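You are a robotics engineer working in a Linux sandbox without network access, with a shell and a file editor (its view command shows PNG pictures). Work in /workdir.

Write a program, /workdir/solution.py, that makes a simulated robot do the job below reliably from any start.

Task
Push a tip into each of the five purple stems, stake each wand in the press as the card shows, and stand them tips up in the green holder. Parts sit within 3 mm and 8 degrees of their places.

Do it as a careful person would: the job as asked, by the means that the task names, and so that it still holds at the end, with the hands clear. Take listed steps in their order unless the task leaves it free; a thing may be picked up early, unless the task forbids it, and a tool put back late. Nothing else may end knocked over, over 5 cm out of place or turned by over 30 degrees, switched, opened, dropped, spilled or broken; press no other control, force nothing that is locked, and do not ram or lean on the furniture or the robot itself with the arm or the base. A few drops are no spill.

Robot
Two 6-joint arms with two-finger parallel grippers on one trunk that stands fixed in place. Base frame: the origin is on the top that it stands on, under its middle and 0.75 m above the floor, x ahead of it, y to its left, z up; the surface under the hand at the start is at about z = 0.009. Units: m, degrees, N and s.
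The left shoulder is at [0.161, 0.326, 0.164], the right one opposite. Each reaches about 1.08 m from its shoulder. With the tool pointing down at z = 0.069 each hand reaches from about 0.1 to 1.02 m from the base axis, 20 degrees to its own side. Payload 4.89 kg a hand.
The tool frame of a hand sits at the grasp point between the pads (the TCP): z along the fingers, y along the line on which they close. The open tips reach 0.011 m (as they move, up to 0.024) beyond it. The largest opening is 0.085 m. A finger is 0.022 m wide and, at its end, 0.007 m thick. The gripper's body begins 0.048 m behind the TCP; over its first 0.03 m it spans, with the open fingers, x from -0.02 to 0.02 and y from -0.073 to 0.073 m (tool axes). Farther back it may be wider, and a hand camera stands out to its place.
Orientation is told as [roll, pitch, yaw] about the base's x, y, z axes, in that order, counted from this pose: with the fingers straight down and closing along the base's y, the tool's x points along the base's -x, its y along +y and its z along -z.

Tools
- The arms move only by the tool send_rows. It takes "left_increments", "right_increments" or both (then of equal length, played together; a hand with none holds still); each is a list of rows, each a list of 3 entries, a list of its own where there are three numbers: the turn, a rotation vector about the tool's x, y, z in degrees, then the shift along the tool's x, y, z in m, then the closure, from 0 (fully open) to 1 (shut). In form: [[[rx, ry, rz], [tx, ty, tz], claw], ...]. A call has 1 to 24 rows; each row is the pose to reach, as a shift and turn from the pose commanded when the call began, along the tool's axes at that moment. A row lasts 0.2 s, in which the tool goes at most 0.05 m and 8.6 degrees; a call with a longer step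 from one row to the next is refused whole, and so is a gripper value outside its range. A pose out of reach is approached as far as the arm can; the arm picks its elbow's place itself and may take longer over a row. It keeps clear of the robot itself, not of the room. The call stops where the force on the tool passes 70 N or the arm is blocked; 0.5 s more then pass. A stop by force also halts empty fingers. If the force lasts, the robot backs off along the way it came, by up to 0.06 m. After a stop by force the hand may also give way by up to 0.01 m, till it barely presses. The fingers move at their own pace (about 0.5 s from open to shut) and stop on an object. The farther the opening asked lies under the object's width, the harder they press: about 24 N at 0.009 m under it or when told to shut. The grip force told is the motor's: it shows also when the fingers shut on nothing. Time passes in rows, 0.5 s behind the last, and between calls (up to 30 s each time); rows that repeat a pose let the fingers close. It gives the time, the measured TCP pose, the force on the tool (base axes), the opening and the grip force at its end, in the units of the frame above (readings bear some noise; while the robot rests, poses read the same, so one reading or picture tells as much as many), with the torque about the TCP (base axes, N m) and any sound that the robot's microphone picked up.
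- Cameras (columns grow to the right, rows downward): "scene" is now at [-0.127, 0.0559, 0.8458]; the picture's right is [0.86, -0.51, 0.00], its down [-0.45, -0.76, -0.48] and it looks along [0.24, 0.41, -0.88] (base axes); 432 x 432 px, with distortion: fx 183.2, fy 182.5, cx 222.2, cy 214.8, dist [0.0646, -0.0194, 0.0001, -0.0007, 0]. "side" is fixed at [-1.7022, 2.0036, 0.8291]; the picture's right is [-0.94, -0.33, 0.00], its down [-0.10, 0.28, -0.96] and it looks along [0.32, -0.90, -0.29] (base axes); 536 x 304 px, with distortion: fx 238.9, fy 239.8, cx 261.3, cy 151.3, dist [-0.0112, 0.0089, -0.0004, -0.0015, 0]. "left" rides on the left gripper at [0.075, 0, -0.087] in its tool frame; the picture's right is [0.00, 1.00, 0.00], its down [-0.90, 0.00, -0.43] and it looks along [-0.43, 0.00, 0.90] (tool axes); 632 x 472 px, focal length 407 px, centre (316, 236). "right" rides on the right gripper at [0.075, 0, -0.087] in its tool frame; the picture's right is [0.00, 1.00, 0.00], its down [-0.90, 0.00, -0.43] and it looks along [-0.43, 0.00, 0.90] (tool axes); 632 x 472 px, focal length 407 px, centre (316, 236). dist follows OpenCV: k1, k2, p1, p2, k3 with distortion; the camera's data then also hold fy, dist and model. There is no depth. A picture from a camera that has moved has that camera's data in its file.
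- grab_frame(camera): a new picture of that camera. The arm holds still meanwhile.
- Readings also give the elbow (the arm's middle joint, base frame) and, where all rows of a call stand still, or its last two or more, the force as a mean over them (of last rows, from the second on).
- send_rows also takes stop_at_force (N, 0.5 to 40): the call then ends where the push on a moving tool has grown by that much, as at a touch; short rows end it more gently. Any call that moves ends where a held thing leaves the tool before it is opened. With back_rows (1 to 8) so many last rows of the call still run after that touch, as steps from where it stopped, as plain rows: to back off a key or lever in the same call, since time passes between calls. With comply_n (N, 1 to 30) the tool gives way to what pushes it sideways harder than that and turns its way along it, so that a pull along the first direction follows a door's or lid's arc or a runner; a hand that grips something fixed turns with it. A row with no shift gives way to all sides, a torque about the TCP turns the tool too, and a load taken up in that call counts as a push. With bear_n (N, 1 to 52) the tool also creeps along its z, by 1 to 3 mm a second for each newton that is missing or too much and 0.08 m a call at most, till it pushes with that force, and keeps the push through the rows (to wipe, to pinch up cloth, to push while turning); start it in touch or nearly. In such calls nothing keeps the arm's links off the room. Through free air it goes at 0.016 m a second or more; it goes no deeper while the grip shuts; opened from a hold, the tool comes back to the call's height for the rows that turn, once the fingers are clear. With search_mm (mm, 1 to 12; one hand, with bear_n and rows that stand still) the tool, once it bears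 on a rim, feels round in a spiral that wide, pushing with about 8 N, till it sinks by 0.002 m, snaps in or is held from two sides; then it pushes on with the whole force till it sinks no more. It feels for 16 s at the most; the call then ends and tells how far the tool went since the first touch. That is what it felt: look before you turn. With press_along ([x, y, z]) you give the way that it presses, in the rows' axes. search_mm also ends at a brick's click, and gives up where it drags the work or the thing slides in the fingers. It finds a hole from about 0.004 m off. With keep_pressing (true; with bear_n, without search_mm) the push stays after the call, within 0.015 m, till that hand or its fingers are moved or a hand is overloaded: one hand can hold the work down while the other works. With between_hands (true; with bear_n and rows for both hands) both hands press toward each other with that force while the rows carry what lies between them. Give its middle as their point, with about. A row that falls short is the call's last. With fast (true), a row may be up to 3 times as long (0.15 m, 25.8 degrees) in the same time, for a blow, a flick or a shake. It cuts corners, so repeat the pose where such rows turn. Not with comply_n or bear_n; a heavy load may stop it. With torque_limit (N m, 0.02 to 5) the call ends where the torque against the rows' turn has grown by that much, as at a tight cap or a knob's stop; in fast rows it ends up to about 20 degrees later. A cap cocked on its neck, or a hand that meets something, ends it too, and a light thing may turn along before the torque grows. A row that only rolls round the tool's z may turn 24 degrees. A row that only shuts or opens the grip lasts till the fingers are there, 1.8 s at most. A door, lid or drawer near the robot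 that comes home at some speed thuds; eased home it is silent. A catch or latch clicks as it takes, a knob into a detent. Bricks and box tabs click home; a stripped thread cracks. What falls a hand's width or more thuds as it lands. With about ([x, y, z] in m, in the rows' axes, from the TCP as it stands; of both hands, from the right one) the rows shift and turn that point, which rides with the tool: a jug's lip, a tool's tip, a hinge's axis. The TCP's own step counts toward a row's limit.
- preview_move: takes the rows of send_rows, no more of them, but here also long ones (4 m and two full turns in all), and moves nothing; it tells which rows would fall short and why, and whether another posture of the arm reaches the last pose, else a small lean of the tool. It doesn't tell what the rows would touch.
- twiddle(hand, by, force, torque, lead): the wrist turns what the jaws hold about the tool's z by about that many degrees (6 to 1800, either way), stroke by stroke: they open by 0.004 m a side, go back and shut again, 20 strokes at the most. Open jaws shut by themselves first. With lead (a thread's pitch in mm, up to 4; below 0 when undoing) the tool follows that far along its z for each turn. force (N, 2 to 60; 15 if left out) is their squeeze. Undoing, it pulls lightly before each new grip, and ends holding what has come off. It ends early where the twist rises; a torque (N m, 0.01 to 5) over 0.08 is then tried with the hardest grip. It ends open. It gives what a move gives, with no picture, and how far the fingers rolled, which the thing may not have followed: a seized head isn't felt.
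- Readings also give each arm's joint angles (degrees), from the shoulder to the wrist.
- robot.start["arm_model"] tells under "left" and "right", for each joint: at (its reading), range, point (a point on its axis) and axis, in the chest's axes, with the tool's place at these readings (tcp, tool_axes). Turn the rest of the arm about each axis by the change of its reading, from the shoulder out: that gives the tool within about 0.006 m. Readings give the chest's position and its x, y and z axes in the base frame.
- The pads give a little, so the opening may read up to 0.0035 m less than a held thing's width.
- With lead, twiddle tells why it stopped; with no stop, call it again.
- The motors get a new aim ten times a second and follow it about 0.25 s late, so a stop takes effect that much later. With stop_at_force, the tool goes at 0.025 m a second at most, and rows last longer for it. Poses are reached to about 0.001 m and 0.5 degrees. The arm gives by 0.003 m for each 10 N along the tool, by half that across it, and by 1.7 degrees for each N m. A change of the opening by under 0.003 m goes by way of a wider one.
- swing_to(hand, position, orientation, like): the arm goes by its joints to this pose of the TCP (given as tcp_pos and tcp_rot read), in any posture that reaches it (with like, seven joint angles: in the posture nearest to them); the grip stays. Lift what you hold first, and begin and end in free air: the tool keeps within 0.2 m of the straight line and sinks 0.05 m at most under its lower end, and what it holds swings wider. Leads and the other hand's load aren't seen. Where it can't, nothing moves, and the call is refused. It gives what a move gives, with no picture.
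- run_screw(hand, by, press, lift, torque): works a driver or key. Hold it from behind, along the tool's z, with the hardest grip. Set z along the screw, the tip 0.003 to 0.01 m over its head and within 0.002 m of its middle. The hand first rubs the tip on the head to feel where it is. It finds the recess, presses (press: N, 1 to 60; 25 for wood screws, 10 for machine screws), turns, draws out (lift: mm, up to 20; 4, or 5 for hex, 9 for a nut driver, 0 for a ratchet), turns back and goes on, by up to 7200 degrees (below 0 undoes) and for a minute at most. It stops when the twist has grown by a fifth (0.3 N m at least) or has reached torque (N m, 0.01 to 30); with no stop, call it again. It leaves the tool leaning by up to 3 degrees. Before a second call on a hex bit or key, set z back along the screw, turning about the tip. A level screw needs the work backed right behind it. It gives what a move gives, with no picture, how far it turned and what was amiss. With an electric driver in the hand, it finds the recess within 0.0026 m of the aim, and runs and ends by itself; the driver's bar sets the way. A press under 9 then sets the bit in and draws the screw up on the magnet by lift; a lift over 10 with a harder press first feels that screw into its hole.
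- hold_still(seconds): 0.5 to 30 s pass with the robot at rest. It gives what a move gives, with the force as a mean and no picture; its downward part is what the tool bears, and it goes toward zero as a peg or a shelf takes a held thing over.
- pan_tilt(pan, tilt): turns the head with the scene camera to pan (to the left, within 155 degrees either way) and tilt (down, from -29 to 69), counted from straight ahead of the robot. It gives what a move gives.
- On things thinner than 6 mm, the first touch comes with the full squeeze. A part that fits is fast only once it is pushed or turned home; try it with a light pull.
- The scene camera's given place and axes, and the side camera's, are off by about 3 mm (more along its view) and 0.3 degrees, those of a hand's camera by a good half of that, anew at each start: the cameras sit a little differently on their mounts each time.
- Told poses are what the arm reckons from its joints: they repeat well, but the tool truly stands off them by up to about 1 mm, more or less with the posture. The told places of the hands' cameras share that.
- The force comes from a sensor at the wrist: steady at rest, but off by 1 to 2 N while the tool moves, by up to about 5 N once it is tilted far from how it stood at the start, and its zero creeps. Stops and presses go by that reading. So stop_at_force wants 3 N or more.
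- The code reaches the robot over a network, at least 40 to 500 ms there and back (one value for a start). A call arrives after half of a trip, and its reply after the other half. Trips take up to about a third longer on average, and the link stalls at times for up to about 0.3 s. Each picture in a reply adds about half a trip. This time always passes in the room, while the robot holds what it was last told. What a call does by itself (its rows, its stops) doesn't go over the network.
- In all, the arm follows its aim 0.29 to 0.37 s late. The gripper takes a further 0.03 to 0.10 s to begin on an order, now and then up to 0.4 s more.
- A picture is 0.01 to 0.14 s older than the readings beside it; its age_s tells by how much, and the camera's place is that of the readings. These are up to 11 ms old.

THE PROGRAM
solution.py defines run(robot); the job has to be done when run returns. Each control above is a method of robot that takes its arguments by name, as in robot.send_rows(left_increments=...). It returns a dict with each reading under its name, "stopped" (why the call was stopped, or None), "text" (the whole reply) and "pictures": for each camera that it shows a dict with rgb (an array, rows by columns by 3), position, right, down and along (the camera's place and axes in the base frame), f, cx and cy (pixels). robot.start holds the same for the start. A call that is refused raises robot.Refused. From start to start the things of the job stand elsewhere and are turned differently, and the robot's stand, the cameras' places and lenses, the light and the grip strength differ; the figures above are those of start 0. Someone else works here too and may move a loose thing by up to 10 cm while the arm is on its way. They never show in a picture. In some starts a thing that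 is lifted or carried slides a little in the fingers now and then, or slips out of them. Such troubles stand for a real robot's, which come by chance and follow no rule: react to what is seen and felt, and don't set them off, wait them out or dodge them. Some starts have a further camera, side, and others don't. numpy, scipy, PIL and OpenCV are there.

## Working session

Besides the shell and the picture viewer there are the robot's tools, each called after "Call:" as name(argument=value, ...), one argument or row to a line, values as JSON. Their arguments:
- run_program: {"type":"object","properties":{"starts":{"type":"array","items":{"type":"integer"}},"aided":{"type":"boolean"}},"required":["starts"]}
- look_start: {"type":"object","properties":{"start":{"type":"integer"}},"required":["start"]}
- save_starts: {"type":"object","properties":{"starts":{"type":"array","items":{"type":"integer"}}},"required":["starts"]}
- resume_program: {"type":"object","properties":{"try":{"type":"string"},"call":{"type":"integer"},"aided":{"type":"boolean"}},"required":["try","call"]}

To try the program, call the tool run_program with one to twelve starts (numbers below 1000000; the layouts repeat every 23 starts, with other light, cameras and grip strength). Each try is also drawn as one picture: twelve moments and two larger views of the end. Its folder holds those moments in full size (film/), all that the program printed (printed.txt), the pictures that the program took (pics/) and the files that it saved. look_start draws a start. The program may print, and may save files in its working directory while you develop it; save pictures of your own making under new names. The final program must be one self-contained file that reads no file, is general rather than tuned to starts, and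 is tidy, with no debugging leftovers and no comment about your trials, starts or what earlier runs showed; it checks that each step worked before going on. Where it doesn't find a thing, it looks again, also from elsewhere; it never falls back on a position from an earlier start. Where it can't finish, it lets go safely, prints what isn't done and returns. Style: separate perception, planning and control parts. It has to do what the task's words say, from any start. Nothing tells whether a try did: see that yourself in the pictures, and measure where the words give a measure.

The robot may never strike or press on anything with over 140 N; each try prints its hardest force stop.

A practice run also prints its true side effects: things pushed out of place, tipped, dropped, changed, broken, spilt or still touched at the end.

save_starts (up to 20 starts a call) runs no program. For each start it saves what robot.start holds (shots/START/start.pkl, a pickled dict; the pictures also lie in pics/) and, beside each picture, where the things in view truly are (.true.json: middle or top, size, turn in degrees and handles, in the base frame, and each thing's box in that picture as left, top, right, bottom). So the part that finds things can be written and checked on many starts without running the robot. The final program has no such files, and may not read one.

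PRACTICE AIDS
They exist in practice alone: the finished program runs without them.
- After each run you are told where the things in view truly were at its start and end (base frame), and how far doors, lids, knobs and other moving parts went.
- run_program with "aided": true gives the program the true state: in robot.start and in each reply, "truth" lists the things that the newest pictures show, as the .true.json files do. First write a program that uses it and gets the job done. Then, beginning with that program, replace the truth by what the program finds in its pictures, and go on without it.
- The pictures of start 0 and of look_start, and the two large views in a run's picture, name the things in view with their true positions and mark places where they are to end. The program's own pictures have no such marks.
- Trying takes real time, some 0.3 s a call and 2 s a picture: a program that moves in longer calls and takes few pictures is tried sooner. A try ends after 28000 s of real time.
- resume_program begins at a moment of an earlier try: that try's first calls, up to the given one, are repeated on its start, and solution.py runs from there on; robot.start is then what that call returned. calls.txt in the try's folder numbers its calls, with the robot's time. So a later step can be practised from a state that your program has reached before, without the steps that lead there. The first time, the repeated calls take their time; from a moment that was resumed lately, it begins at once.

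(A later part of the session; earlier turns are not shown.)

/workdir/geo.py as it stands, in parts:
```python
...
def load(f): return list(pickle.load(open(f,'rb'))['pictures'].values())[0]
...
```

```bash
cd /workdir && cat src/30_kin.py && cat exp_ctl.py && cat geo.py lib0.py mont.py
```

```text
# ======================================================================
# Planning
# ======================================================================

class ArmModel:
    """Kinematics of one arm, elbow up and wrist down. Joint angles are in radians."""

    LOW = np.radians([-165, -85, 12, -55, 18, -170])
    HIGH = np.radians([165, 95, 160, 262, 162, 170])

    def __init__(self, model, chest):
        point = np.array(model["point"]) + chest
        tcp = np.array(model["tcp"]) + chest
        hinge = np.array(model["axis"][1])

        def in_plane(v):
            return norm(v - (v @ hinge) * hinge)

        self.base = point[0]
        self.shoulder_offset = abs((point[1] - point[0]) @ hinge)
        self.wrist_offset = abs((point[5] - point[0]) @ hinge)
        self.upper = in_plane(point[3] - point[1])
        self.fore = in_plane(point[4] - point[3])
        self.wrist = abs((tcp - point[5]) @ np.array(model["axis"][5]))
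        self.tool = abs((tcp - point[5]) @ np.array(model["axis"][6]))

    def _chain(self, q):
        out = np.array([np.cos(q[0]), np.sin(q[0]), 0.0])
        left = np.array([-out[1], out[0], 0.0])
        elbow = self.base + self.upper * (np.sin(q[1]) * out + np.cos(q[1]) * Z)
        wrist = elbow + self.fore * (np.sin(q[1] + q[2]) * out + np.cos(q[1] + q[2]) * Z)
        dip = q[1] + q[2] - q[3]
        link = np.cos(dip) * out - np.sin(dip) * Z
        centre = wrist - self.wrist_offset * left + self.wrist * link
        z = -np.sin(q[4]) * (np.sin(dip) * out + np.cos(dip) * Z) - np.cos(q[4]) * left
        x = np.sin(q[5]) * np.cross(z, link) - np.cos(q[5]) * link
        return left, elbow, wrist, centre, Pose(centre + self.tool * z, np.c_[x, np.cross(z, x), z])

    def pose(self, q):
        return self._chain(q)[-1]

    def joints(self, pose):
        """The joint angles that give the pose, or None."""
        z = pose.R[:, 2]
        centre = pose.p - self.tool * z - self.base
        radius = norm(centre[:2])
        if radius < self.wrist_offset + 0.02:
            return None
        pan = np.arctan2(centre[1], centre[0]) + np.arcsin(self.wrist_offset / radius)
        out = np.array([np.cos(pan), np.sin(pan), 0.0])
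        dip = (np.arctan2(-z @ out, -z[2]) + np.pi) % (2 * np.pi) - np.pi
        link = np.cos(dip) * out - np.sin(dip) * Z
        far, high = (centre - self.wrist * link) @ out, centre[2] - self.wrist * link[2]
        cosine = (far ** 2 + high ** 2 - self.upper ** 2 - self.fore ** 2) / (2 * self.upper * self.fore)
        if abs(cosine) > 1:
            return None
        elbow = np.arccos(cosine)
        lift = np.arctan2(far, high) - np.arctan2(self.fore * np.sin(elbow), self.upper + self.fore * cosine)
        bend = np.arccos(np.clip(z[0] * out[1] - z[1] * out[0], -1, 1))
        roll = np.arctan2(-pose.R[:, 1] @ link, -pose.R[:, 0] @ link)
        q = np.array([pan, lift, elbow, lift + elbow - dip, bend, roll])
        return q if np.all((q > self.LOW) & (q < self.HIGH)) else None

    def links(self, q):
        """Capsules (start, end, radius) from the arm's foot to its flange."""
        left, elbow, wrist, centre, pose = self._chain(q)
        side = -self.shoulder_offset * left
        bend = wrist - self.wrist_offset * left
        return [(self.base * [1, 1, 0], self.base, 0.066),
                (self.base, self.base + 1.15 * side, 0.062),
                (self.base + side, elbow + side, 0.052),
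                (elbow + 1.1 * side, elbow, 0.058),
                (elbow, wrist, 0.042),
                (wrist + 0.01 * left, bend, 0.045),
                (bend + 0.2 * (bend - centre), centre, 0.045),
                (centre - 0.02 * pose.R[:, 2], centre + 0.07 * pose.R[:, 2], 0.043)]


def lattice(*ranges):
    return np.array(list(itertools.product(*ranges)), float)


def finger_points(gap):
    """Points over both fingers, in the tool's frame."""
    end, inner = finger_reach(gap), gap / 2
    depths = np.r_[np.arange(0, 0.02, 0.0025), np.linspace(0.02, PAD_LEN, 5)]
    one = np.r_[lattice(np.linspace(-PAD_HALF, PAD_HALF, 7), [inner, inner + PAD_THICK], end - depths),
                lattice(np.linspace(-0.007, 0.007, 4), [inner + 0.013], end - 0.006 - depths)]
    return np.r_[one, one * [1, -1, 1]]


def body_spheres(gap):
    """Spheres (x, y, z, radius) over the finger linkage, the body and the camera, in the tool's frame."""
    end, inner = finger_reach(gap), gap / 2
    knuckle = (0.056 + 0.11 * gap, -0.067 - 0.28 * gap)
    outer_link = np.linspace((inner + 0.025, end - 0.050), knuckle, 7)
    inner_link = np.linspace((inner + 0.008, end - 0.044), (0.013, -0.077), 7)
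    spheres = []
    for link in (outer_link, inner_link):
        for k, (y, z) in enumerate(link):
            half = 0.008 if k < 2 else 0.013
            spheres += [(x, side * y, z, 0.009) for x in (-half, 0, half) for side in (-1, 1)]
    spheres += [(0, y, -0.068, 0.022) for y in (-0.018, 0, 0.018)]
    spheres += [(0.022 * heading(a)[0], 0.022 * heading(a)[1], -0.112, 0.019) for a in range(0, 360, 45)]
    spheres += [(0, 0, z, 0.040) for z in (-0.13, -0.15)]
    spheres += [(-0.046, y, z, 0.016) for y in (-0.008, 0.008) for z in (-0.092, -0.113)]
    spheres += [(0.082, y, -0.099, 0.021) for y in (-0.012, 0.012)] + [(0.052, 0, -0.113, 0.014)]
    return np.array(spheres)


def capsule_spheres(capsules):
    return np.concatenate([np.c_[np.linspace(a, b, n), np.full(n, r)]
                           for a, b, r in capsules for n in [2 + int(norm(b - a) / r)]])


class Capsules:
    def __init__(self, capsules):
        self.starts, self.ends, self.radii = (np.array(part, float) for part in zip(*capsules))

    def distance(self, points):
        middle = points.mean(0)
        rough = segment_distance(middle[None], self.starts, self.ends)[0] - self.radii
        near = rough <= max(norm(points - middle).max() + 0.05, rough.min())
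        return (segment_distance(points, self.starts[near], self.ends[near]) - self.radii[near]).min(1)


def part_capsules(rod, length):
    """Capsules round a tip, a stem or a wand, told apart by their length."""
    if length == TIP_LEN:
        return [(rod.at(HEAD_R), rod.at(length - HEAD_R), HEAD_R)]
    return [(rod.at(0.005), rod.at(CAP_LEN - 0.005), CAP_R + 0.001), (rod.at(CAP_LEN), rod.at(length - 0.002), SHAFT_R)]


class Obstacles:
    """The station, the card, the loose parts and the rest of the robot, as a distance field."""

    def __init__(self, station, card, capsules=()):
        self.station = station
        boxes = PRESS_BOXES + ROOM_BOXES + MIRRORED_BOXES
        boxes = boxes + [(a, b, -d, -c, e, f) for a, b, c, d, e, f in MIRRORED_BOXES]
        for y in RACK_Y.values():
            boxes.append((*RACK_X, y - RACK_HALF, y + RACK_HALF, 0, RACK_TOP))
            boxes.append((RACK_X[0] - 0.024, RACK_X[1] + 0.024, y - 0.012, y + 0.012, 0, 0.002))
            boxes.append((RACK_X[0] - 0.018, RACK_X[1] + 0.018, y - 0.005, y + 0.005, 0, 0.005))
        self.boxes = np.array(boxes, float)
        tubes = [(station.apply(np.multiply(a, side)), station.apply(np.multiply(b, side)), radius)
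                 for radius, points in MIRRORED_TUBES for a, b in zip(points, points[1:])
                 for side in ([1, 1, 1], [1, -1, 1])]
        self.capsules = Capsules(tubes + list(capsules))
        self.card_face = card * Pose(np.zeros(3), turn(Y, angle_between(Z, (CARD_RISE[0], 0, CARD_RISE[1]))))
        self.card_box = np.array([[-0.002, 0.06, -CARD_HALF - 0.005, CARD_HALF + 0.005, 0, norm(CARD_RISE) + 0.004]])

    def distance(self, points):
        local = self.station.local(points)
        middle = local.mean(0)
        rough = box_distance(middle[None], self.boxes)[0]
        near = rough <= max(norm(local - middle).max() + 0.05, rough.min())
        return np.minimum.reduce([box_distance(local, self.boxes[near]).min(1), self.capsules.distance(points),
                                  box_distance(self.card_face.local(points), self.card_box)[:, 0]])


class Planner:
    """Judges poses and finds ways for one arm among given obstacles."""

    BODY_MARGIN, ARM_MARGIN, SELF_MARGIN = 0.003, 0.012, 0.012

    def __init__(self, arm, obstacles, gap, load=()):
        self.arm, self.obstacles = arm, obstacles
        self.fingers, self.body = finger_points(gap), body_spheres(gap)
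        self.load = capsule_spheres(load) if load else None

    def clearance(self, pose, loaded=False):
        """The least room round fingers, hand and arm (and the load, if asked); below zero where it can't be."""
        q = self.arm.joints(pose)
        if q is None:
            return -1.0
        fingers = pose.apply(self.fingers)
        room = self.obstacles.distance(fingers).min()
        if room < -0.002:
            return room
        body, radii = pose.apply(self.body[:, :3]), self.body[:, 3]
        links = self.arm.links(q)
        limb, wrist = capsule_spheres(links[3:]), capsule_spheres(links[6:])
        rooms = [room,
                 (self.obstacles.distance(body) - radii).min() - self.BODY_MARGIN,
                 (self.obstacles.distance(limb[:, :3]) - limb[:, 3]).min() - self.ARM_MARGIN,
                 (Capsules(links[:5]).distance(body) - radii).min() - self.SELF_MARGIN,
                 (Capsules(links[:3]).distance(wrist[:, :3]) - wrist[:, 3]).min() - self.SELF_MARGIN,
                 Capsules(links[:2]).distance(fingers[::7]).min() - self.SELF_MARGIN]
        if loaded and self.load is not None:
            rooms.append((self.obstacles.distance(pose.apply(self.load[:, :3])) - self.load[:, 3]).min())
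        return min(rooms)

    def strain(self, pose):
        """Zero in a comfortable posture, about one for each joint at its limit."""
        q = self.arm.joints(pose)
        slack = np.degrees(np.minimum(q - self.arm.LOW, self.arm.HIGH - q))
        return float((np.clip(1 - slack / [20, 15, 12, 15, 25, 12], 0, 1) ** 2).sum())

    def _swing(self, start, goal, straight):
        """Poses between two poses, turned as the joints would turn them."""
        q0, q1 = self.arm.joints(start), self.arm.joints(goal)
        if q0 is None or q1 is None:
            return None
        count = 2 + int(max(norm(goal.p - start.p) / 0.008, np.degrees(np.abs(q1 - q0)).max() / 3))
        poses = []
        for share in np.linspace(0, 1, count):
            pose = self.arm.pose(q0 + share * (q1 - q0))
            line = start.p + share * (goal.p - start.p)
            poses.append(Pose(line if straight else np.r_[pose.p[:2], max(pose.p[2], line[2])], pose.R))
        return poses

    def _smooth(self, poses):
        joints = [self.arm.joints(pose) for pose in poses]
        return all(q is not None for q in joints) and np.degrees(np.abs(np.diff(joints, axis=0))).max() < 12

    def way(self, start, goal, margin=0.008):
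        """Closely spaced poses from start to goal: up, across and down, no higher than needed. None if there is none."""
        low, top = sorted((start.p[2], goal.p[2]))
        ends = [min(self.clearance(pose, True) - 0.0005, margin) for pose in (start, goal)]
        for level in [low] + [top + rise for rise in (0, 0.02, 0.04, 0.07, 0.10, 0.14, 0.19, 0.25)]:
            up, down = (pose.shifted(Z * max(level - pose.p[2], 0)) for pose in (start, goal))
            for straight in (True, False):
                swing = self._swing(up, down, straight)
                if swing is None:
                    continue
                poses = straight_line(start, up) + swing + straight_line(down, goal)
                needs = [min(margin, ends[0] + 0.1 * max(norm(pose.p - start.p) - 0.03, 0),
                             ends[1] + 0.1 * max(norm(pose.p - goal.p) - 0.03, 0)) for pose in poses]
                order = sorted(range(len(poses)), key=lambda k: k % 8)
                if self._smooth(poses) and all(self.clearance(poses[k], True) >= needs[k] for k in order):
                    return poses
        return None


def straight_line(start, goal, step=0.006):
    count = 2 + int(norm(goal.p - start.p) / step)
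    twist = (start.inverse() * goal).rotvec()
    return [Pose(start.p + share * (goal.p - start.p), start.R @ Pose.of(np.r_[0, 0, 0, share * twist]).R)
            for share in np.linspace(0, 1, count)]


def grip_axes(axis, closing, slant):
    """Tool axes for a grip on a rod. At slant 0 the fingers come end on over its top; above 0 the camera is
    on the side of its top, below 0 on the side of its foot."""
    side = np.cross(axis, closing)
    cos, sin = heading(slant)[:2]
    return np.c_[cos * side + sin * axis, closing, sin * side - cos * axis]


def finger_end_pose(point, axes, gap):
    """The pose that puts the middle between the finger ends at the point."""
    return Pose(point - finger_reach(gap) * axes[:, 2], axes)


import pickle
class Hand:
    def __init__(s,robot,side):
        s.robot,s.side,s.reply=robot,side,robot.start
        s.aim=s.pose; s.closure=float(np.clip(1-s.gap/FULL_GAP,0,1))
        if s.reply[side+'_grasp_force']>5: s.closure=1.0
    @property
    def pose(s):
        return Pose(np.array(s.reply[s.side+'_tcp_pos']),Rotation.from_euler('xyz',s.reply[s.side+'_tcp_rot'],degrees=True).as_matrix()@TOOL_DOWN)
    @property
    def gap(s): return s.reply[s.side+'_finger_gap']
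    def say(s,tag=''):
        r=s.reply;k=s.side
        extra=[l for l in r['text'].split('\n') if not l.startswith(('left','right','chest','head','clock'))]
        print(tag,'t',r['clock'],'p',(s.pose.p*1000).round(1),'err',((s.pose.p-s.aim.p)*1000).round(1),(s.aim.inverse()*s.pose).rotvec().round(1),'F',r[k+'_force'],'gap',r[k+'_finger_gap'],r[k+'_grasp_force'],[e[:70] for e in extra] or '')
    def send(s,poses,**kw):
        for i in range(0,len(poses),24):
            ch=poses[i:i+24];inv=s.aim.inverse()
            rows=[[(inv*p).rotvec().tolist(),(inv*p).p.tolist(),s.closure] for p in ch]
            s.reply=s.robot.send_rows(**{s.side+'_increments':rows},**kw)
            s.aim=ch[-1]
            if s.reply['stopped']:
                s.say('STOP')
                if 'line' in s.reply['stopped']:
                    a=inv.inverse();d=unit(ch[-1].p-a.p);s.aim=Pose(a.p+d*((s.pose.p-a.p)@d),a.R)
                else: s.aim=s.pose
                return False
        return True
    def follow(s,path,step=0.03,twist=7,hold=0,**kw):
        cost=np.r_[0,np.cumsum([max(norm(b.p-a.p)/step,norm((a.inverse()*b).rotvec())/twist) for a,b in zip(path,path[1:])])]
        n=int(np.ceil(cost[-1]-1e-9)) or 1
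        out=[]
        for c in np.linspace(0,cost[-1],n+1)[1:]:
            f=np.interp(c,cost,np.arange(len(path)));k=min(int(f),len(path)-2);a,b=path[k],path[k+1];f-=k
            out.append(Pose(a.p+f*(b.p-a.p),a.R@Pose.of(np.r_[0,0,0,f*(a.inverse()*b).rotvec()]).R))
        return s.send(out+[path[-1]]*hold,**kw)
    def to(s,pose,**kw): return s.follow([s.aim,pose],**kw)
    def by(s,d,**kw): return s.to(s.aim.shifted(np.array(d,float)),**kw)
    def grip(s,gap):
        s.closure=1-gap/FULL_GAP;s.send([s.aim]);s.say('grip')
    def look(s,name):
        r=s.robot.grab_frame(camera=s.side);r['tool']=(s.pose.p,s.pose.R);r['gap']=s.gap
        pickle.dump(r,open(name+'.pkl','wb'))
        for t in r.get('truth',[]):
            if norm(np.array(t['centre'])-s.pose.p)<0.1 and 'tilt' in t: print('   ',name,t['name'][:6],t['centre'],t['yaw'],t['tilt'])
        return r
def setup(robot,y0):
    A=ArmModel(pickle.loads(ARM)['left'],np.array([0,0,0.164]))
    S=Pose(np.array([0.25,y0,0]),np.eye(3));O=Obstacles(S,S*Pose(np.array([0.236,0.225,0]),np.eye(3)))
    return Hand(robot,'left'),Hand(robot,'right'),S,Planner(A,O,0.03)
ARM= b'\x80\x04\x95\xad\x06\x00\x00\x00\x00\x00\x00}\x94(\x8c\x04left\x94}\x94(\x8c\x02at\x94]\x94(G\xc0G^\xb8Q\xeb\x85\x1fG\xc0:k\x85\x1e\xb8Q\xecG\x00\x00\x00\x00\x00\x00\x00\x00G@^r\x8f\\(\xf5\xc3G@W\xdc\xcc\xcc\xcc\xcc\xcdG@V\x83\xd7\n=p\xa4G\xc0Gffffffe\x8c\x05range\x94]\x94(]\x94(G\xc0e@\x00\x00\x00\x00\x00G@e@\x00\x00\x00\x00\x00e]\x94(G\xc0W\xc0\x00\x00\x00\x00\x00G@\\\x00\x00\x00\x00\x00\x00e]\x94(G\x00\x00\x00\x00\x00\x00\x00\x00G\x00\x00\x00\x00\x00\x00\x00\x00e]\x94(G@\x00\x00\x00\x00\x00\x00\x00G@d\x80\x00\x00\x00\x00\x00e]\x94(G\xc0P\x80\x00\x00\x00\x00\x00G@q\x10\x00\x00\x00\x00\x00e]\x94(G\xc0e@\x00\x00\x00\x00\x00G@e@\x00\x00\x00\x00\x00e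]\x94(G\xc0e\xe0\x00\x00\x00\x00\x00G@e\xe0\x00\x00\x00\x00\x00ee\x8c\x05point\x94]\x94(]\x94(G?\xae\xb8Q\xeb\x85\x1e\xb8G?\xda\xe1G\xae\x14z\xe1G\x00\x00\x00\x00\x00\x00\x00\x00e]\x94(G?\xc4\x8bC\x95\x81\x06%G?\xd4\xd3Z\x85\x87\x93\xdeG\x00\x00\x00\x00\x00\x00\x00\x00e]\x94(G?\xc4\x8bC\x95\x81\x06%G?\xd4\xd3Z\x85\x87\x93\xdeG\x00\x00\x00\x00\x00\x00\x00\x00e]\x94(G\xbf\xb0\x83\x12n\x97\x8dPG?\xd1\xc2\x8f\\(\xf5\xc3G?\xd8]c\x88e\x94\xafe]\x94(G?\xc9\xfb\xe7l\x8bC\x96G?\xe1\xf9rGE8\xefG?\xd6\x02u%F\n\xa6e]\x94(G?\xd2\xe9x\xd4\xfd\xf3\xb6G?\xdea|\x1b\xdaQ\x1aG?\xd6\x02u%F\n\xa6e]\x94(G?\xd7K\xc6\xa7\xef\x9d\xb2G?\xe1\x86\xc2&\x80\x9dIG?\xcf>\xab6z\x0f\x91ee\x8c\x04axis\x94]\x94(]\x94(G\x00\x00\x00\x00\x00\x00\x00\x00G\x00\x00\x00\x00\x00\x00\x00\x00G\xbf\xf0\x00\x00\x00\x00\x00\x00e]\x94(G\xbf\xe7Mj\x16\x1eOvG?\xe5\xed\xfaC\xfe\\\x92G\x00\x00\x00\x00\x00\x00\x00\x00e]\x94(G\x00\x00\x00\x00\x00\x00\x00\x00G\x00\x00\x00\x00\x00\x00\x00\x00G\x00\x00\x00\x00\x00\x00\x00\x00e]\x94(G\xbf\xe7Mj\x16\x1eOvG?\xe5\xed\xfaC\xfe\\\x92G\x00\x00\x00\x00\x00\x00\x00\x00e]\x94(G?\xe7Mj\x16\x1eOvG\xbf\xe5\xed\xfaC\xfe\\\x92G\x00\x00\x00\x00\x00\x00\x00\x00e]\x94(G?\xe5\xed\xfaC\xfe\\\x92G?\xe7Mj\x16\x1eOvG?UL\x98_\x06\xf6\x94e]\x94(G\xbf\x1a6\xe2\xeb\x1cC-G\xbf[\xdaQ\x19\xce\x07_G?\xf0\x00\x00\x00\x00\x00\x00ee\x8c\x06slides\x94]\x94(\x89\x89\x89\x89\x89\x89\x89e\x8c\x03tcp\x94]\x94(G?\xd7K\xc6\xa7\xef\x9d\xb2G?\xe1\x88e\x94\xafO\x0eG?\xba\x1c\xac\x081&\xe9e\x8c\ttool_axes\x94]\x94(]\x94(G\xbf\xf0\x00\x00\x00\x00\x00\x00G?PbM\xd2\xf1\xa9\xfcG\xbf\x1a6\xe2\xeb\x1cC-e]\x94(G?PbM\xd2\xf1\xa9\xfcG?\xf0\x00\x00\x00\x00\x00\x00G?[\xdaQ\x19\xce\x07_e]\x94(G?\x1a6\xe2\xeb\x1cC-G?[\xdaQ\x19\xce\x07_G\xbf\xf0\x00\x00\x00\x00\x00\x00eeu\x8c\x05right\x94}\x94(h\x03]\x94(G@A\xb5\xc2\x8f\\(\xf6G@/\x1e\xb8Q\xeb\x85\x1fG\x00\x00\x00\x00\x00\x00\x00\x00G@T\xa6fffffG@X\x8b\x85\x1e\xb8Q\xecG@V\x80\xa3\xd7\n=qG@A\xac\xcc\xcc\xcc\xcc\xcdeh\x05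]\x94(]\x94(G\xc0e@\x00\x00\x00\x00\x00G@e@\x00\x00\x00\x00\x00e]\x94(G\xc0W\xc0\x00\x00\x00\x00\x00G@\\\x00\x00\x00\x00\x00\x00e]\x94(G\x00\x00\x00\x00\x00\x00\x00\x00G\x00\x00\x00\x00\x00\x00\x00\x00e]\x94(G@\x00\x00\x00\x00\x00\x00\x00G@d\x80\x00\x00\x00\x00\x00e]\x94(G\xc0P\x80\x00\x00\x00\x00\x00G@q\x10\x00\x00\x00\x00\x00e]\x94(G\xc0e@\x00\x00\x00\x00\x00G@e@\x00\x00\x00\x00\x00e]\x94(G\xc0e\xe0\x00\x00\x00\x00\x00G@e\xe0\x00\x00\x00\x00\x00eeh\x0e]\x94(]\x94(G?\xae\xb8Q\xeb\x85\x1e\xb8G\xbf\xda\xe1G\xae\x14z\xe1G\x00\x00\x00\x00\x00\x00\x00\x00e]\x94(G\xbf\x94z\xe1G\xae\x14{G\xbf\xd3\xae\x14z\xe1G\xaeG\x00\x00\x00\x00\x00\x00\x00\x00e]\x94(G\xbf\x94z\xe1G\xae\x14{G\xbf\xd3\xae\x14z\xe1G\xaeG\x00\x00\x00\x00\x00\x00\x00\x00e]\x94(G?\xc3\x0b\xe0\xde\xd2\x88\xceG\xbf\xd6H\xe8\xa7\x1d\xe6\x9bG?\xda5?|\xed\x91he]\x94(G?\xdd\xc2\x8f\\(\xf5\xc3G\xbf\xbf\x90\x96\xbb\x98\xc7\xe3G?\xd6\xa4\xa8\xc1T\xc9\x86e]\x94(G?\xd9\x0c\xb2\x95\xe9\xe1\xb1G\xbf\x94Fs\x81\xd7\xdb\xf5G?\xd6\xa4\xa8\xc1T\xc9\x86e]\x94(G?\xdeE\xa1\xca\xc0\x83\x12G?\xa3\x81\xd7\xdb\xf4\x87\xfdG?\xd0?\xe5\xc9\x1d\x14\xe4eeh\x17]\x94(]\x94(G\x00\x00\x00\x00\x00\x00\x00\x00G\x00\x00\x00\x00\x00\x00\x00\x00G?\xf0\x00\x00\x00\x00\x00\x00e]\x94(G\xbf\xe2\x8c\x15L\x98_\x07G?\xea\x13\xa9*0U2G\x00\x00\x00\x00\x00\x00\x00\x00e]\x94(G\x00\x00\x00\x00\x00\x00\x00\x00G\x00\x00\x00\x00\x00\x00\x00\x00G\x00\x00\x00\x00\x00\x00\x00\x00e]\x94(G\xbf\xe2\x8c\x15L\x98_\x07G?\xea\x13\xa9*0U2G\x00\x00\x00\x00\x00\x00\x00\x00e]\x94(G?\xe2\x8c\x15L\x98_\x07G\xbf\xea\x13\xa9*0U2G\x00\x00\x00\x00\x00\x00\x00\x00e]\x94(G\xbf\xea\x13\xa9*0U2G\xbf\xe2\x8c\x15L\x98_\x07G\xbf:6\xe2\xeb\x1cC-e]\x94(G?:6\xe2\xeb\x1cC-G?\x1a6\xe2\xeb\x1cC-G\xbf\xf0\x00\x00\x00\x00\x00\x00eeh ]\x94(\x89\x89\x89\x89\x89\x89\x89eh"]\x94(G?\xdeE\xa1\xca\xc0\x83\x12G?\xa3\x81\xd7\xdb\xf4\x87\xfdG?\xbc\x9e\xec\xbf\xb1[Weh$]\x94(]\x94(G\xbf\xf0\x00\x00\x00\x00\x00\x00G\xbfS\xa9*0U2aG\xbf:6\xe2\xeb\x1cC-e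]\x94(G\xbfS\xa9*0U2aG?\xf0\x00\x00\x00\x00\x00\x00G?\x1a6\xe2\xeb\x1cC-e]\x94(G?:6\xe2\xeb\x1cC-G?\x1a6\xe2\xeb\x1cC-G\xbf\xf0\x00\x00\x00\x00\x00\x00eeuu.'

def best(PL,cands,f=lambda c:[c]):
    sc=[min(min(PL.clearance(p) for p in f(c)),0.008) for c in cands]
    sc=[v-0.004*max(PL.strain(p) for p in f(c)) if v>0 else v for v,c in zip(sc,cands)]
    k=int(np.argmax(sc));print('best',k,sc[k]);return cands[k]
def settle(L,goal):
    for i in range(4):
        e=goal.p-L.pose.p
        if norm(e[:2])<0.0003: break
        L.by(e*0.7)
    L.say('settled %d'%i)
import numpy as np,pickle,cv2
def load(f): return list(pickle.load(open(f,'rb'))['pictures'].values())[0]
def M(c): return np.array([c['right'],c['down'],c['along']],float)
def proj(c,P):
    q=(np.atleast_2d(P)-c['position'])@M(c).T
    return np.c_[c['cx']+c['f']*q[:,0]/q[:,2],c['cy']+c['f']*q[:,1]/q[:,2]]
def ray(c,u,v):
    d=M(c).T@np.array([(u-c['cx'])/c['f'],(v-c['cy'])/c['f'],1]);return d/np.linalg.norm(d)
def tri(obs):
    A=np.zeros((3,3));b=np.zeros(3)
    for c,(u,v) in obs:
        d=ray(c,u,v);P=np.eye(3)-np.outer(d,d);A+=P;b+=P@c['position']
    X=np.linalg.solve(A,b)
    return X,max(np.linalg.norm(proj(c,X)[0]-uv) for c,uv in obs)
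def onz(c,u,v,z):
    d=ray(c,u,v);return c['position']+d*(z-c['position'][2])/d[2]
def ortho(c,x0,x1,y0,y1,z,res,grid=0.01):
    xs=np.arange(x1,x0,-res);ys=np.arange(y1,y0,-res)
    X,Y=np.meshgrid(xs,ys,indexing='ij')
    uv=proj(c,np.c_[X.ravel(),Y.ravel(),np.full(X.size,z)]).astype(np.float32)
    im=cv2.remap(np.ascontiguousarray(c['rgb'][:,:,::-1]),uv[:,0].reshape(X.shape),uv[:,1].reshape(X.shape),cv2.INTER_CUBIC)
    for g in np.arange(np.ceil(x0/grid),x1/grid):
        r=int((x1-g*grid)/res);cv2.line(im,(0,r),(12,r),(0,0,255),1);cv2.putText(im,'%d'%round(g*grid*1000),(14,r+4),0,0.35,(0,0,255))
    for g in np.arange(np.ceil(y0/grid),y1/grid):
        r=int((y1-g*grid)/res);cv2.line(im,(r,0),(r,12),(0,0,255),1);cv2.putText(im,'%d'%round(g*grid*1000),(r-8,24),0,0.35,(0,0,255))
    return im
import numpy as np, cv2, pickle, time
from scipy.spatial.transform import Rotation as Rot
R0=np.diag([-1.,1,-1])
def rpy(r,p,y): return Rot.from_euler('xyz',[r,p,y],degrees=True).as_matrix()@R0
def to_rpy(R): return Rot.from_matrix(R@R0.T).as_euler('xyz',degrees=True)
class Arm:
    def __init__(s,robot,side):
        s.robot=robot; s.side=side; s.r=robot.start
        s.p=np.array(s.r[side+'_tcp_pos']); s.R=rpy(*s.r[side+'_tcp_rot']); s.claw=1-s.r[side+'_finger_gap']/0.085
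        s.claw=float(np.clip(s.claw,0,1))
    def move(s,p=None,R=None,claw=None,step=0.04,ang=8,hold=0,**kw):
        p=s.p if p is None else np.array(p,float); R=s.R if R is None else R
        if claw is not None: s.claw=claw
        rv=Rot.from_matrix(s.R.T@R).as_rotvec()
        n=int(max(1,np.ceil(np.linalg.norm(p-s.p)/step),np.ceil(np.degrees(np.linalg.norm(rv))/ang)))
        poses=[(s.p+(p-s.p)*k/n, s.R@Rot.from_rotvec(rv*k/n).as_matrix()) for k in range(1,n+1)]
        poses+=[poses[-1]]*hold
        for i in range(0,len(poses),24):
            ch=poses[i:i+24]
            rows=[[Rot.from_matrix(s.R.T@b).as_rotvec(degrees=True).tolist(),(s.R.T@(a-s.p)).tolist(),s.claw] for a,b in ch]
            s.r=s.robot.send_rows(**{s.side+'_increments':rows},**kw)
            s.p,s.R=ch[-1]
            if s.r['stopped']:
                print('STOP',s.r['text'])
                s.p=np.array(s.r[s.side+'_tcp_pos']); s.R=rpy(*s.r[s.side+'_tcp_rot']); break
        r=s.r;k=s.side
        print(k,'want',np.round(p,4),np.round(to_rpy(R),1),'got',r[k+'_tcp_pos'],r[k+'_tcp_rot'],'F',r[k+'_force'],'gap',r[k+'_finger_gap'],r[k+'_grasp_force'],r[k+'_joint angles'],'t',r['clock'])
        return s.r
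    def look(s,name):
        r=s.robot.grab_frame(camera=s.side)
        pickle.dump(r,open(name+'.pkl','wb'))
        return r
    def view(s,target,dist,R,name):
        along=R@np.array([-0.4305,0,0.9026])
        cam=np.array(target)-along*dist
        s.move(cam-R@np.array([0.075,0,-0.087]),R)
        return s.look(name)
import sys,cv2,numpy as np,pickle
# usage: mont.py out cols scale rot files...
out,cols,sc,rot=sys.argv[1],int(sys.argv[2]),float(sys.argv[3]),int(sys.argv[4])
ims=[]
for f in sys.argv[5:]:
    if f.endswith('.pkl'):
        im=list(pickle.load(open(f,'rb'))['pictures'].values())[0]['rgb'][:,:,::-1]
    else: im=cv2.imread(f)
    if rot: im=im[::-1,::-1]
    im=cv2.resize(np.ascontiguousarray(im),None,fx=sc,fy=sc,interpolation=cv2.INTER_CUBIC if sc>1 else cv2.INTER_AREA)
    cv2.putText(im,f.split('/')[-1][:-4],(4,16),0,0.55,(0,255,255),2)
    ims.append(im)
h=max(i.shape[0] for i in ims);w=max(i.shape[1] for i in ims)
ims=[np.pad(i,((0,h-i.shape[0]),(0,w-i.shape[1]),(0,0))) for i in ims]
while len(ims)%cols: ims.append(ims[0]*0)
cv2.imwrite(out,np.vstack([np.hstack(ims[i:i+cols]) for i in range(0,len(ims),cols)]))
```

```bash
cd /workdir && ls runs runs/011_start2 runs/004* runs/005* runs/006* runs/007* && python3 mont.py v/m.png 4 0.7 1 runs/011_start2/w*.pkl runs/011_start2/f*.pkl && sed -n '/^def run/,$p' solution.py
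```

```text
runs:
002_start1
004_start2
005_start2
006_start2
007_start2
008_start2
009_start2
010_start2
011_start2

runs/004_start2:
calls.txt
card.pkl
film
film.png
g0.pkl
p0.pkl
p1.pkl
p2.pkl
p3.pkl
p4.pkl
p5.pkl
pics
printed.txt
s0.pkl
solution.py

runs/005_start2:
calls.txt
film
film.png
pics
printed.txt
r0.pkl
r1.pkl
r2.pkl
r3.pkl
solution.py
t0.pkl
t1.pkl
t2.pkl
t3.pkl
t4.pkl
t5.pkl

runs/006_start2:
calls.txt
film
film.png
pics
printed.txt
s_in.pkl
s_over.pkl
solution.py
t_in.pkl
t_over.pkl

runs/007_start2:
calls.txt
film
film.png
pics
printed.txt
s_in.pkl
s_over.pkl
solution.py
t_in.pkl
t_over.pkl

runs/011_start2:
calls.txt
f0.pkl
f1.pkl
f2.pkl
f3.pkl
f4.pkl
f5.pkl
f6.pkl
film
film.png
pics
printed.txt
solution.py
w1.pkl
w2.pkl
w3.pkl
w4.pkl
w5.pkl
def run(robot):
    L,Rr,S,PL=setup(robot,0.07)
    D=TOOL_DOWN;th=60;s0,h0=capgrip(th)
    L.closure=1-0.03/0.085
    g=best(PL,[finger_end_pose(np.array([0.394,0.355,0.011+s0])-h0*np.cross(Z,heading(a)),grip_axes(Z,heading(a),th),0.018) for a in range(0,360,15)],lambda c:[c,c.shifted(0.06*Z),c.shifted(-0.04*c.R[:,2])])
    L.follow(PL.way(L.aim,g.shifted(-0.05*g.R[:,2]+0.07*Z),0.012));L.to(g.shifted(-0.03*g.R[:,2]),hold=1)
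    L.to(g,step=0.01,stop_at_force=8);L.say();L.grip(0)
    held=Rod(np.array([0.394,0.355,0.011]),Z).moved(L.pose.inverse())
    L.by([0,0,0.06],step=0.01,hold=1);L.look('w1')
    PL=Planner(PL.arm,PL.obstacles,0.018,part_capsules(held,WAND_LEN))
    R=grip_axes(X,-Y,th)
    t=Pose(S.apply([STOP_X-WAND_LEN-0.004,GROOVE_Y,GROOVE_Z+0.0015])-R@(held.foot*[1,0,1]),R)
    L.follow(PL.way(L.aim,t.shifted(0.05*Z),0.012),hold=1);L.look('w2')
    L.to(t.shifted(0.010*Z),step=0.01,hold=1);settle(L,t.shifted(0.010*Z))
    L.by([0,0,-0.010],step=0.002,stop_at_force=3);L.say('low')
    for i in range(7):
        L.by([0.001,0,0]);L.say('fwd')
        if L.reply['left_force'][0]<-2:break
    L.look('w3')
    L.grip(0.028);L.by([0,0,0.04],step=0.01);L.by([-0.04,0,0.02],hold=1);L.look('w4')
    L.closure=1
    tr=finger_end_pose(S.apply([-0.037,-0.012,0.037])-0.011*R[:,0],R,0)
    L.to(tr.shifted(0.05*Z));L.to(tr.shifted(0.002*Z),step=0.01,hold=1);L.look('f0')
    for i in range(6):
        L.by([0,0,-0.001]);L.say('trig');r=L.look('f%d'%(i+1));print([(t['name'][:8],t['now']) for t in r['truth'] if t.get('moves')=='slides'])
        if L.reply['left_force'][2]>9:break
    L.by([0,0,0.04],step=0.01);L.by([-0.04,0.027,0.03],hold=1);L.look('w5')
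```

View /workdir/v/m.png

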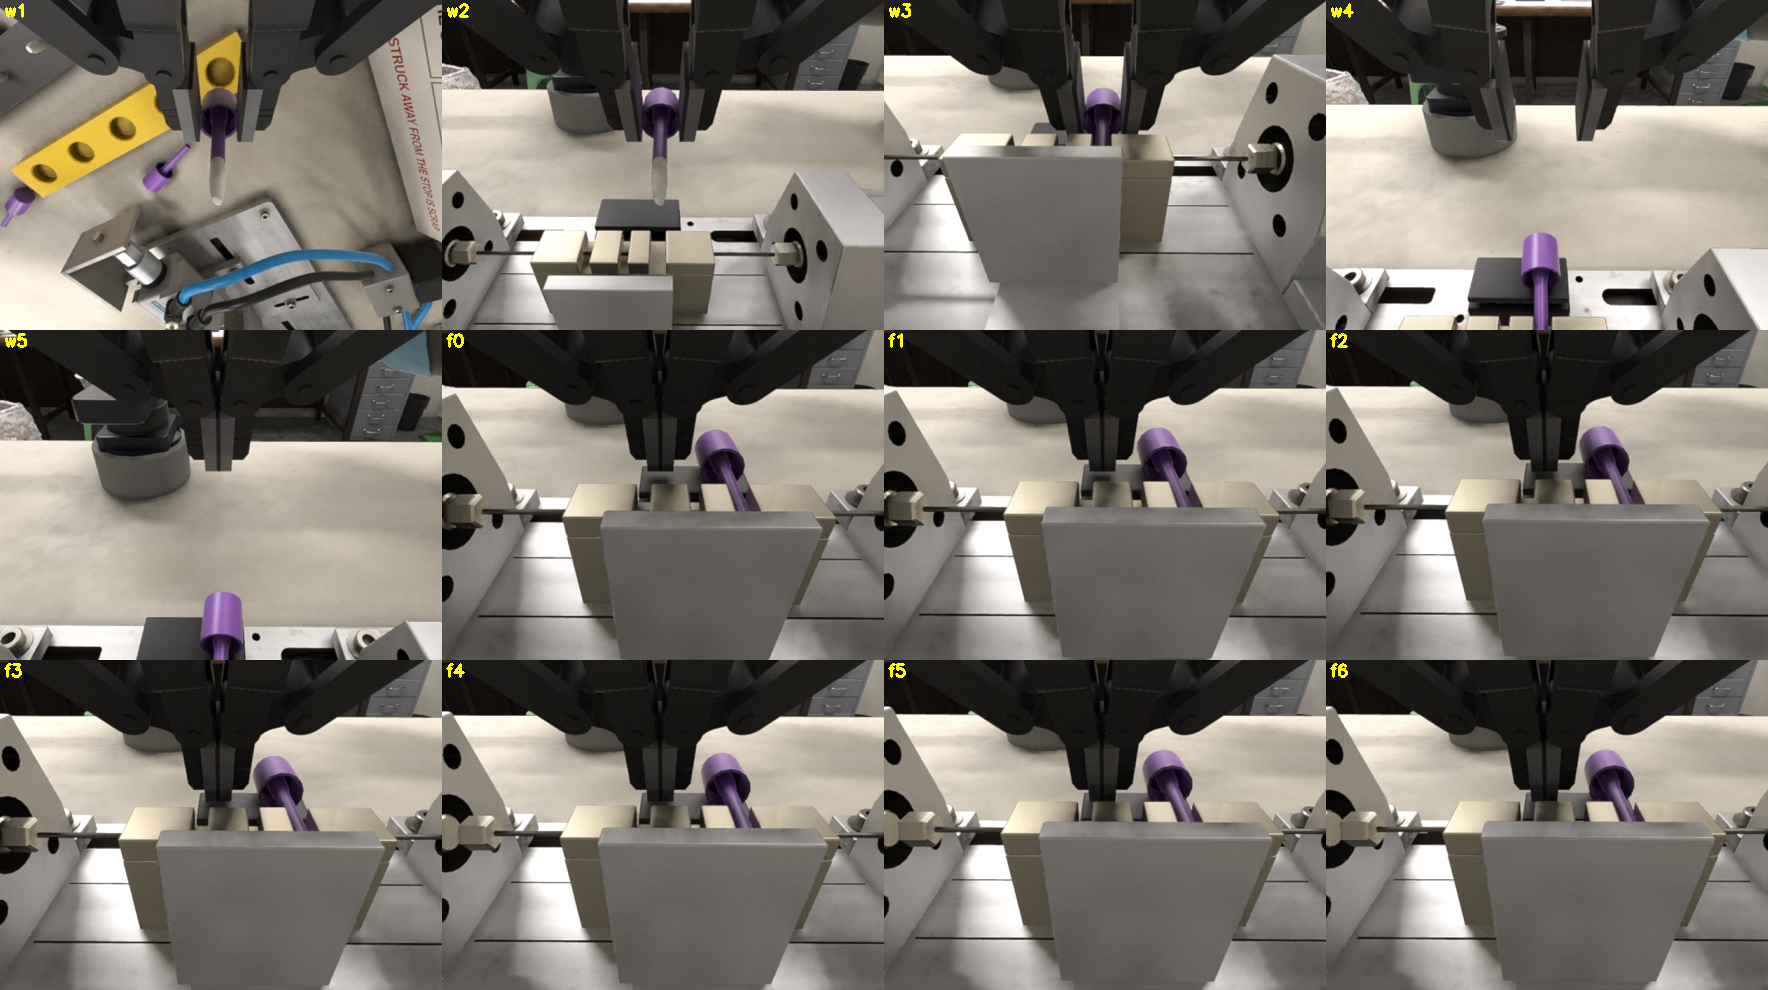

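```bash
cd /workdir && python3 mont.py v/m.png 3 0.9 1 runs/005_start2/r*.pkl runs/005_start2/t[0-2].pkl runs/004_start2/g0.pkl runs/004_start2/p0.pkl && ls runs/002_start1 shots/0 shots/0/pics && python3 -c "
import json
for t in json.load(open('shots/0/pics/000_scene.true.json')): print(t)
" | cut -c1-330
```

```text
runs/002_start1:
pics

shots/0:
pics
start.pkl

shots/0/pics:
000_left.json
000_left.png
000_left.true.json
000_right.json
000_right.png
000_right.true.json
000_scene.json
000_scene.png
000_scene.true.json
000_side.json
000_side.png
000_side.true.json
time_s
things
```

View /workdir/v/m.png

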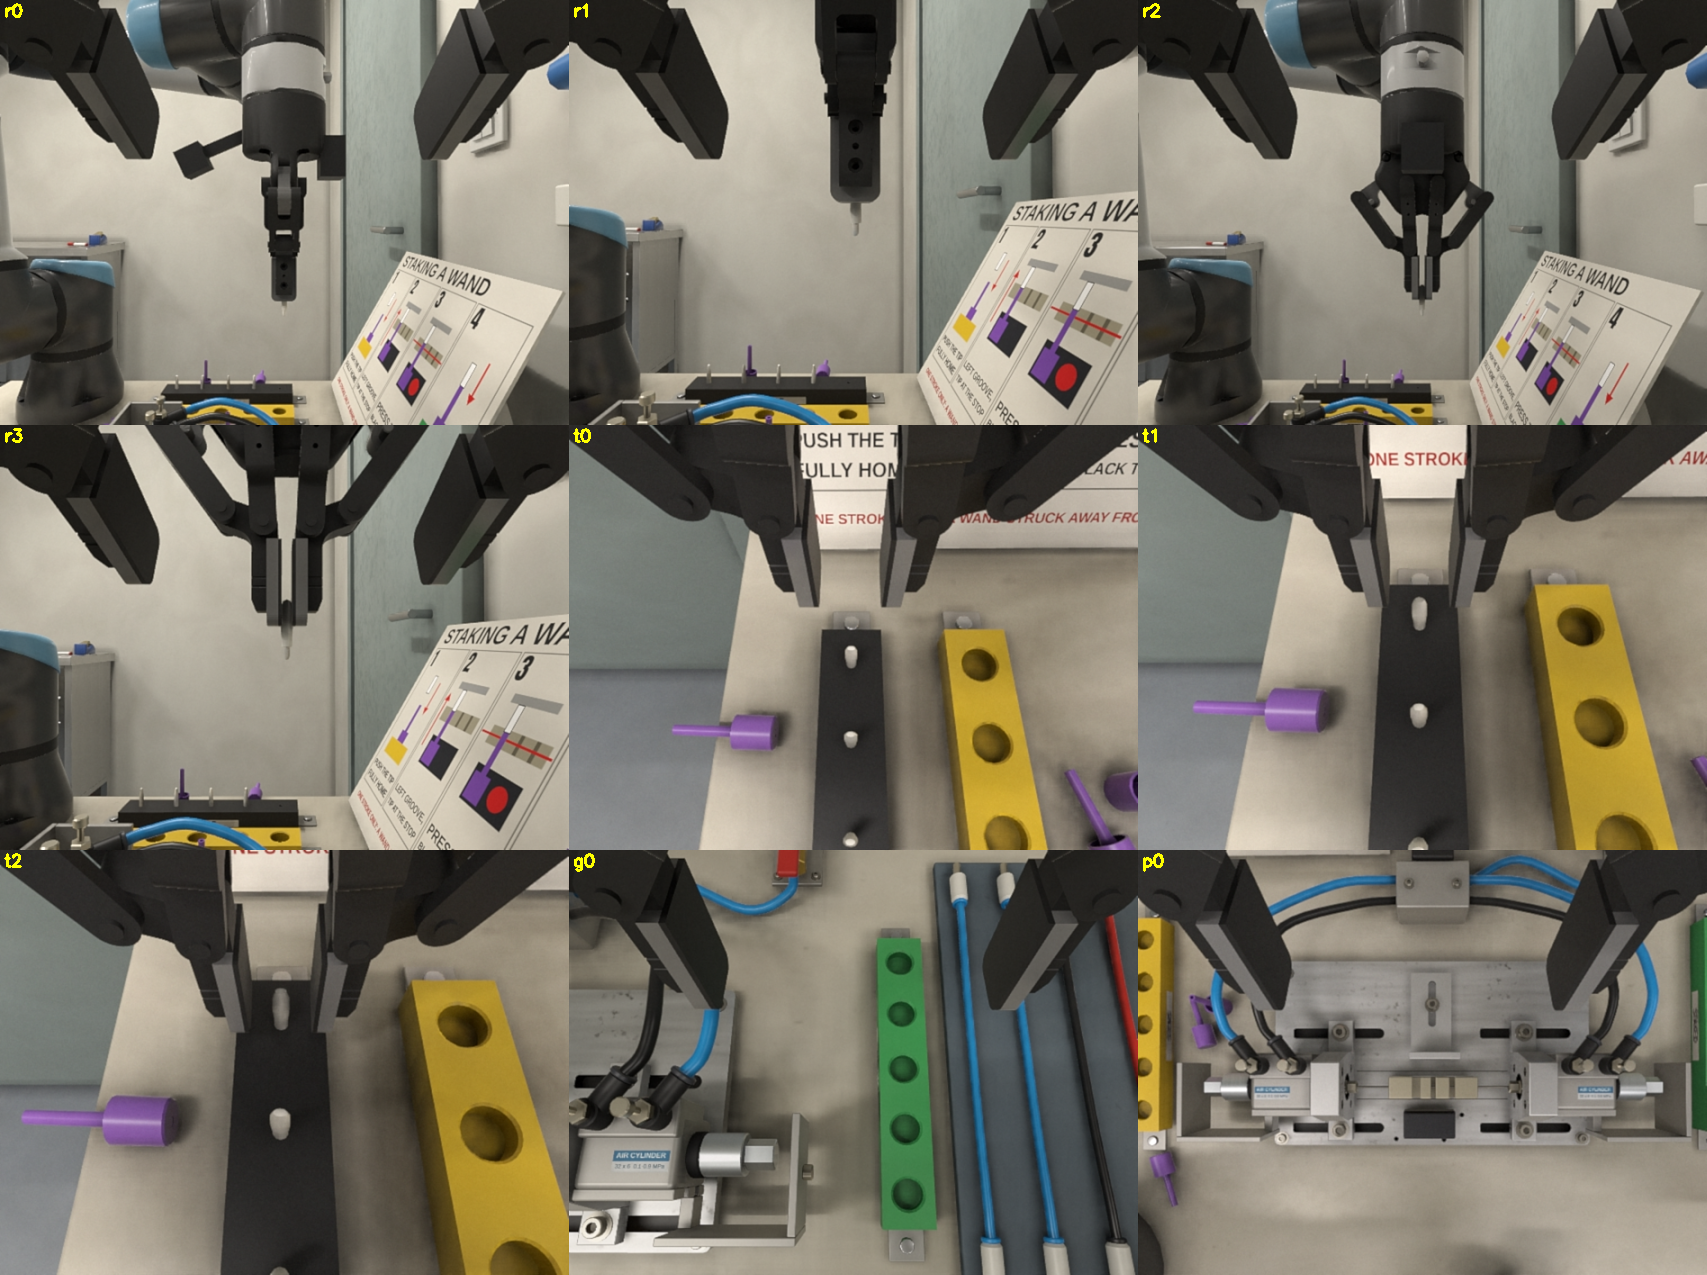

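```bash
cd /workdir && python3 -c "
import json
for t in json.load(open('shots/0/pics/000_scene.true.json'))['things']: print({k:v for k,v in t.items() if k!='box'})
" | cut -c1-260; python3 mont.py v/m.png 2 1.4 1 runs/004_start2/card.pkl runs/004_start2/p2.pkl; python3 mont.py v/m2.png 4 1.1 0 shots/{0,2,4,6,10,12,16,20}/pics/000_scene.png
```

```text
{'name': 'purple stem', 'centre': [0.343, 0.783, 0.027], 'size': [0.018, 0.018, 0.054], 'yaw': -85.0, 'tilt': 0, 'foot_top_z': [0.0, 0.054]}
{'name': 'staking card', 'centre': [0.591, 0.681, 0.12], 'size': [0.36, 0.178, 0.239], 'yaw': -86.0, 'tilt': 0, 'foot_top_z': [0.0, 0.239]}
{'name': 'batch press air lever', 'centre': [0.486, 0.27, 0.044], 'handles': [[0.47, 0.27, 0.044]], 'moves': 'turns', 'axis': [0.0, 0.0, 1.0], 'pivot': [0.51, 0.27, 0.0], 'now': 0.0, 'shut_open': [90.0, 0.0]}
{'name': 'second light switch rocker', 'centre': [0.686, 0.736, 0.443], 'handles': [[0.686, 0.736, 0.423]], 'moves': 'turns', 'axis': [0.0, -1.0, 0.0], 'pivot': [0.687, 0.736, 0.443], 'now': 7.0, 'shut_open': [-7.0, 7.0]}
{'name': 'light switch rocker', 'centre': [0.686, 0.764, 0.443], 'handles': [[0.686, 0.764, 0.423]], 'moves': 'turns', 'axis': [0.0, -1.0, 0.0], 'pivot': [0.687, 0.764, 0.443], 'now': 7.0, 'shut_open': [-7.0, 7.0]}
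```

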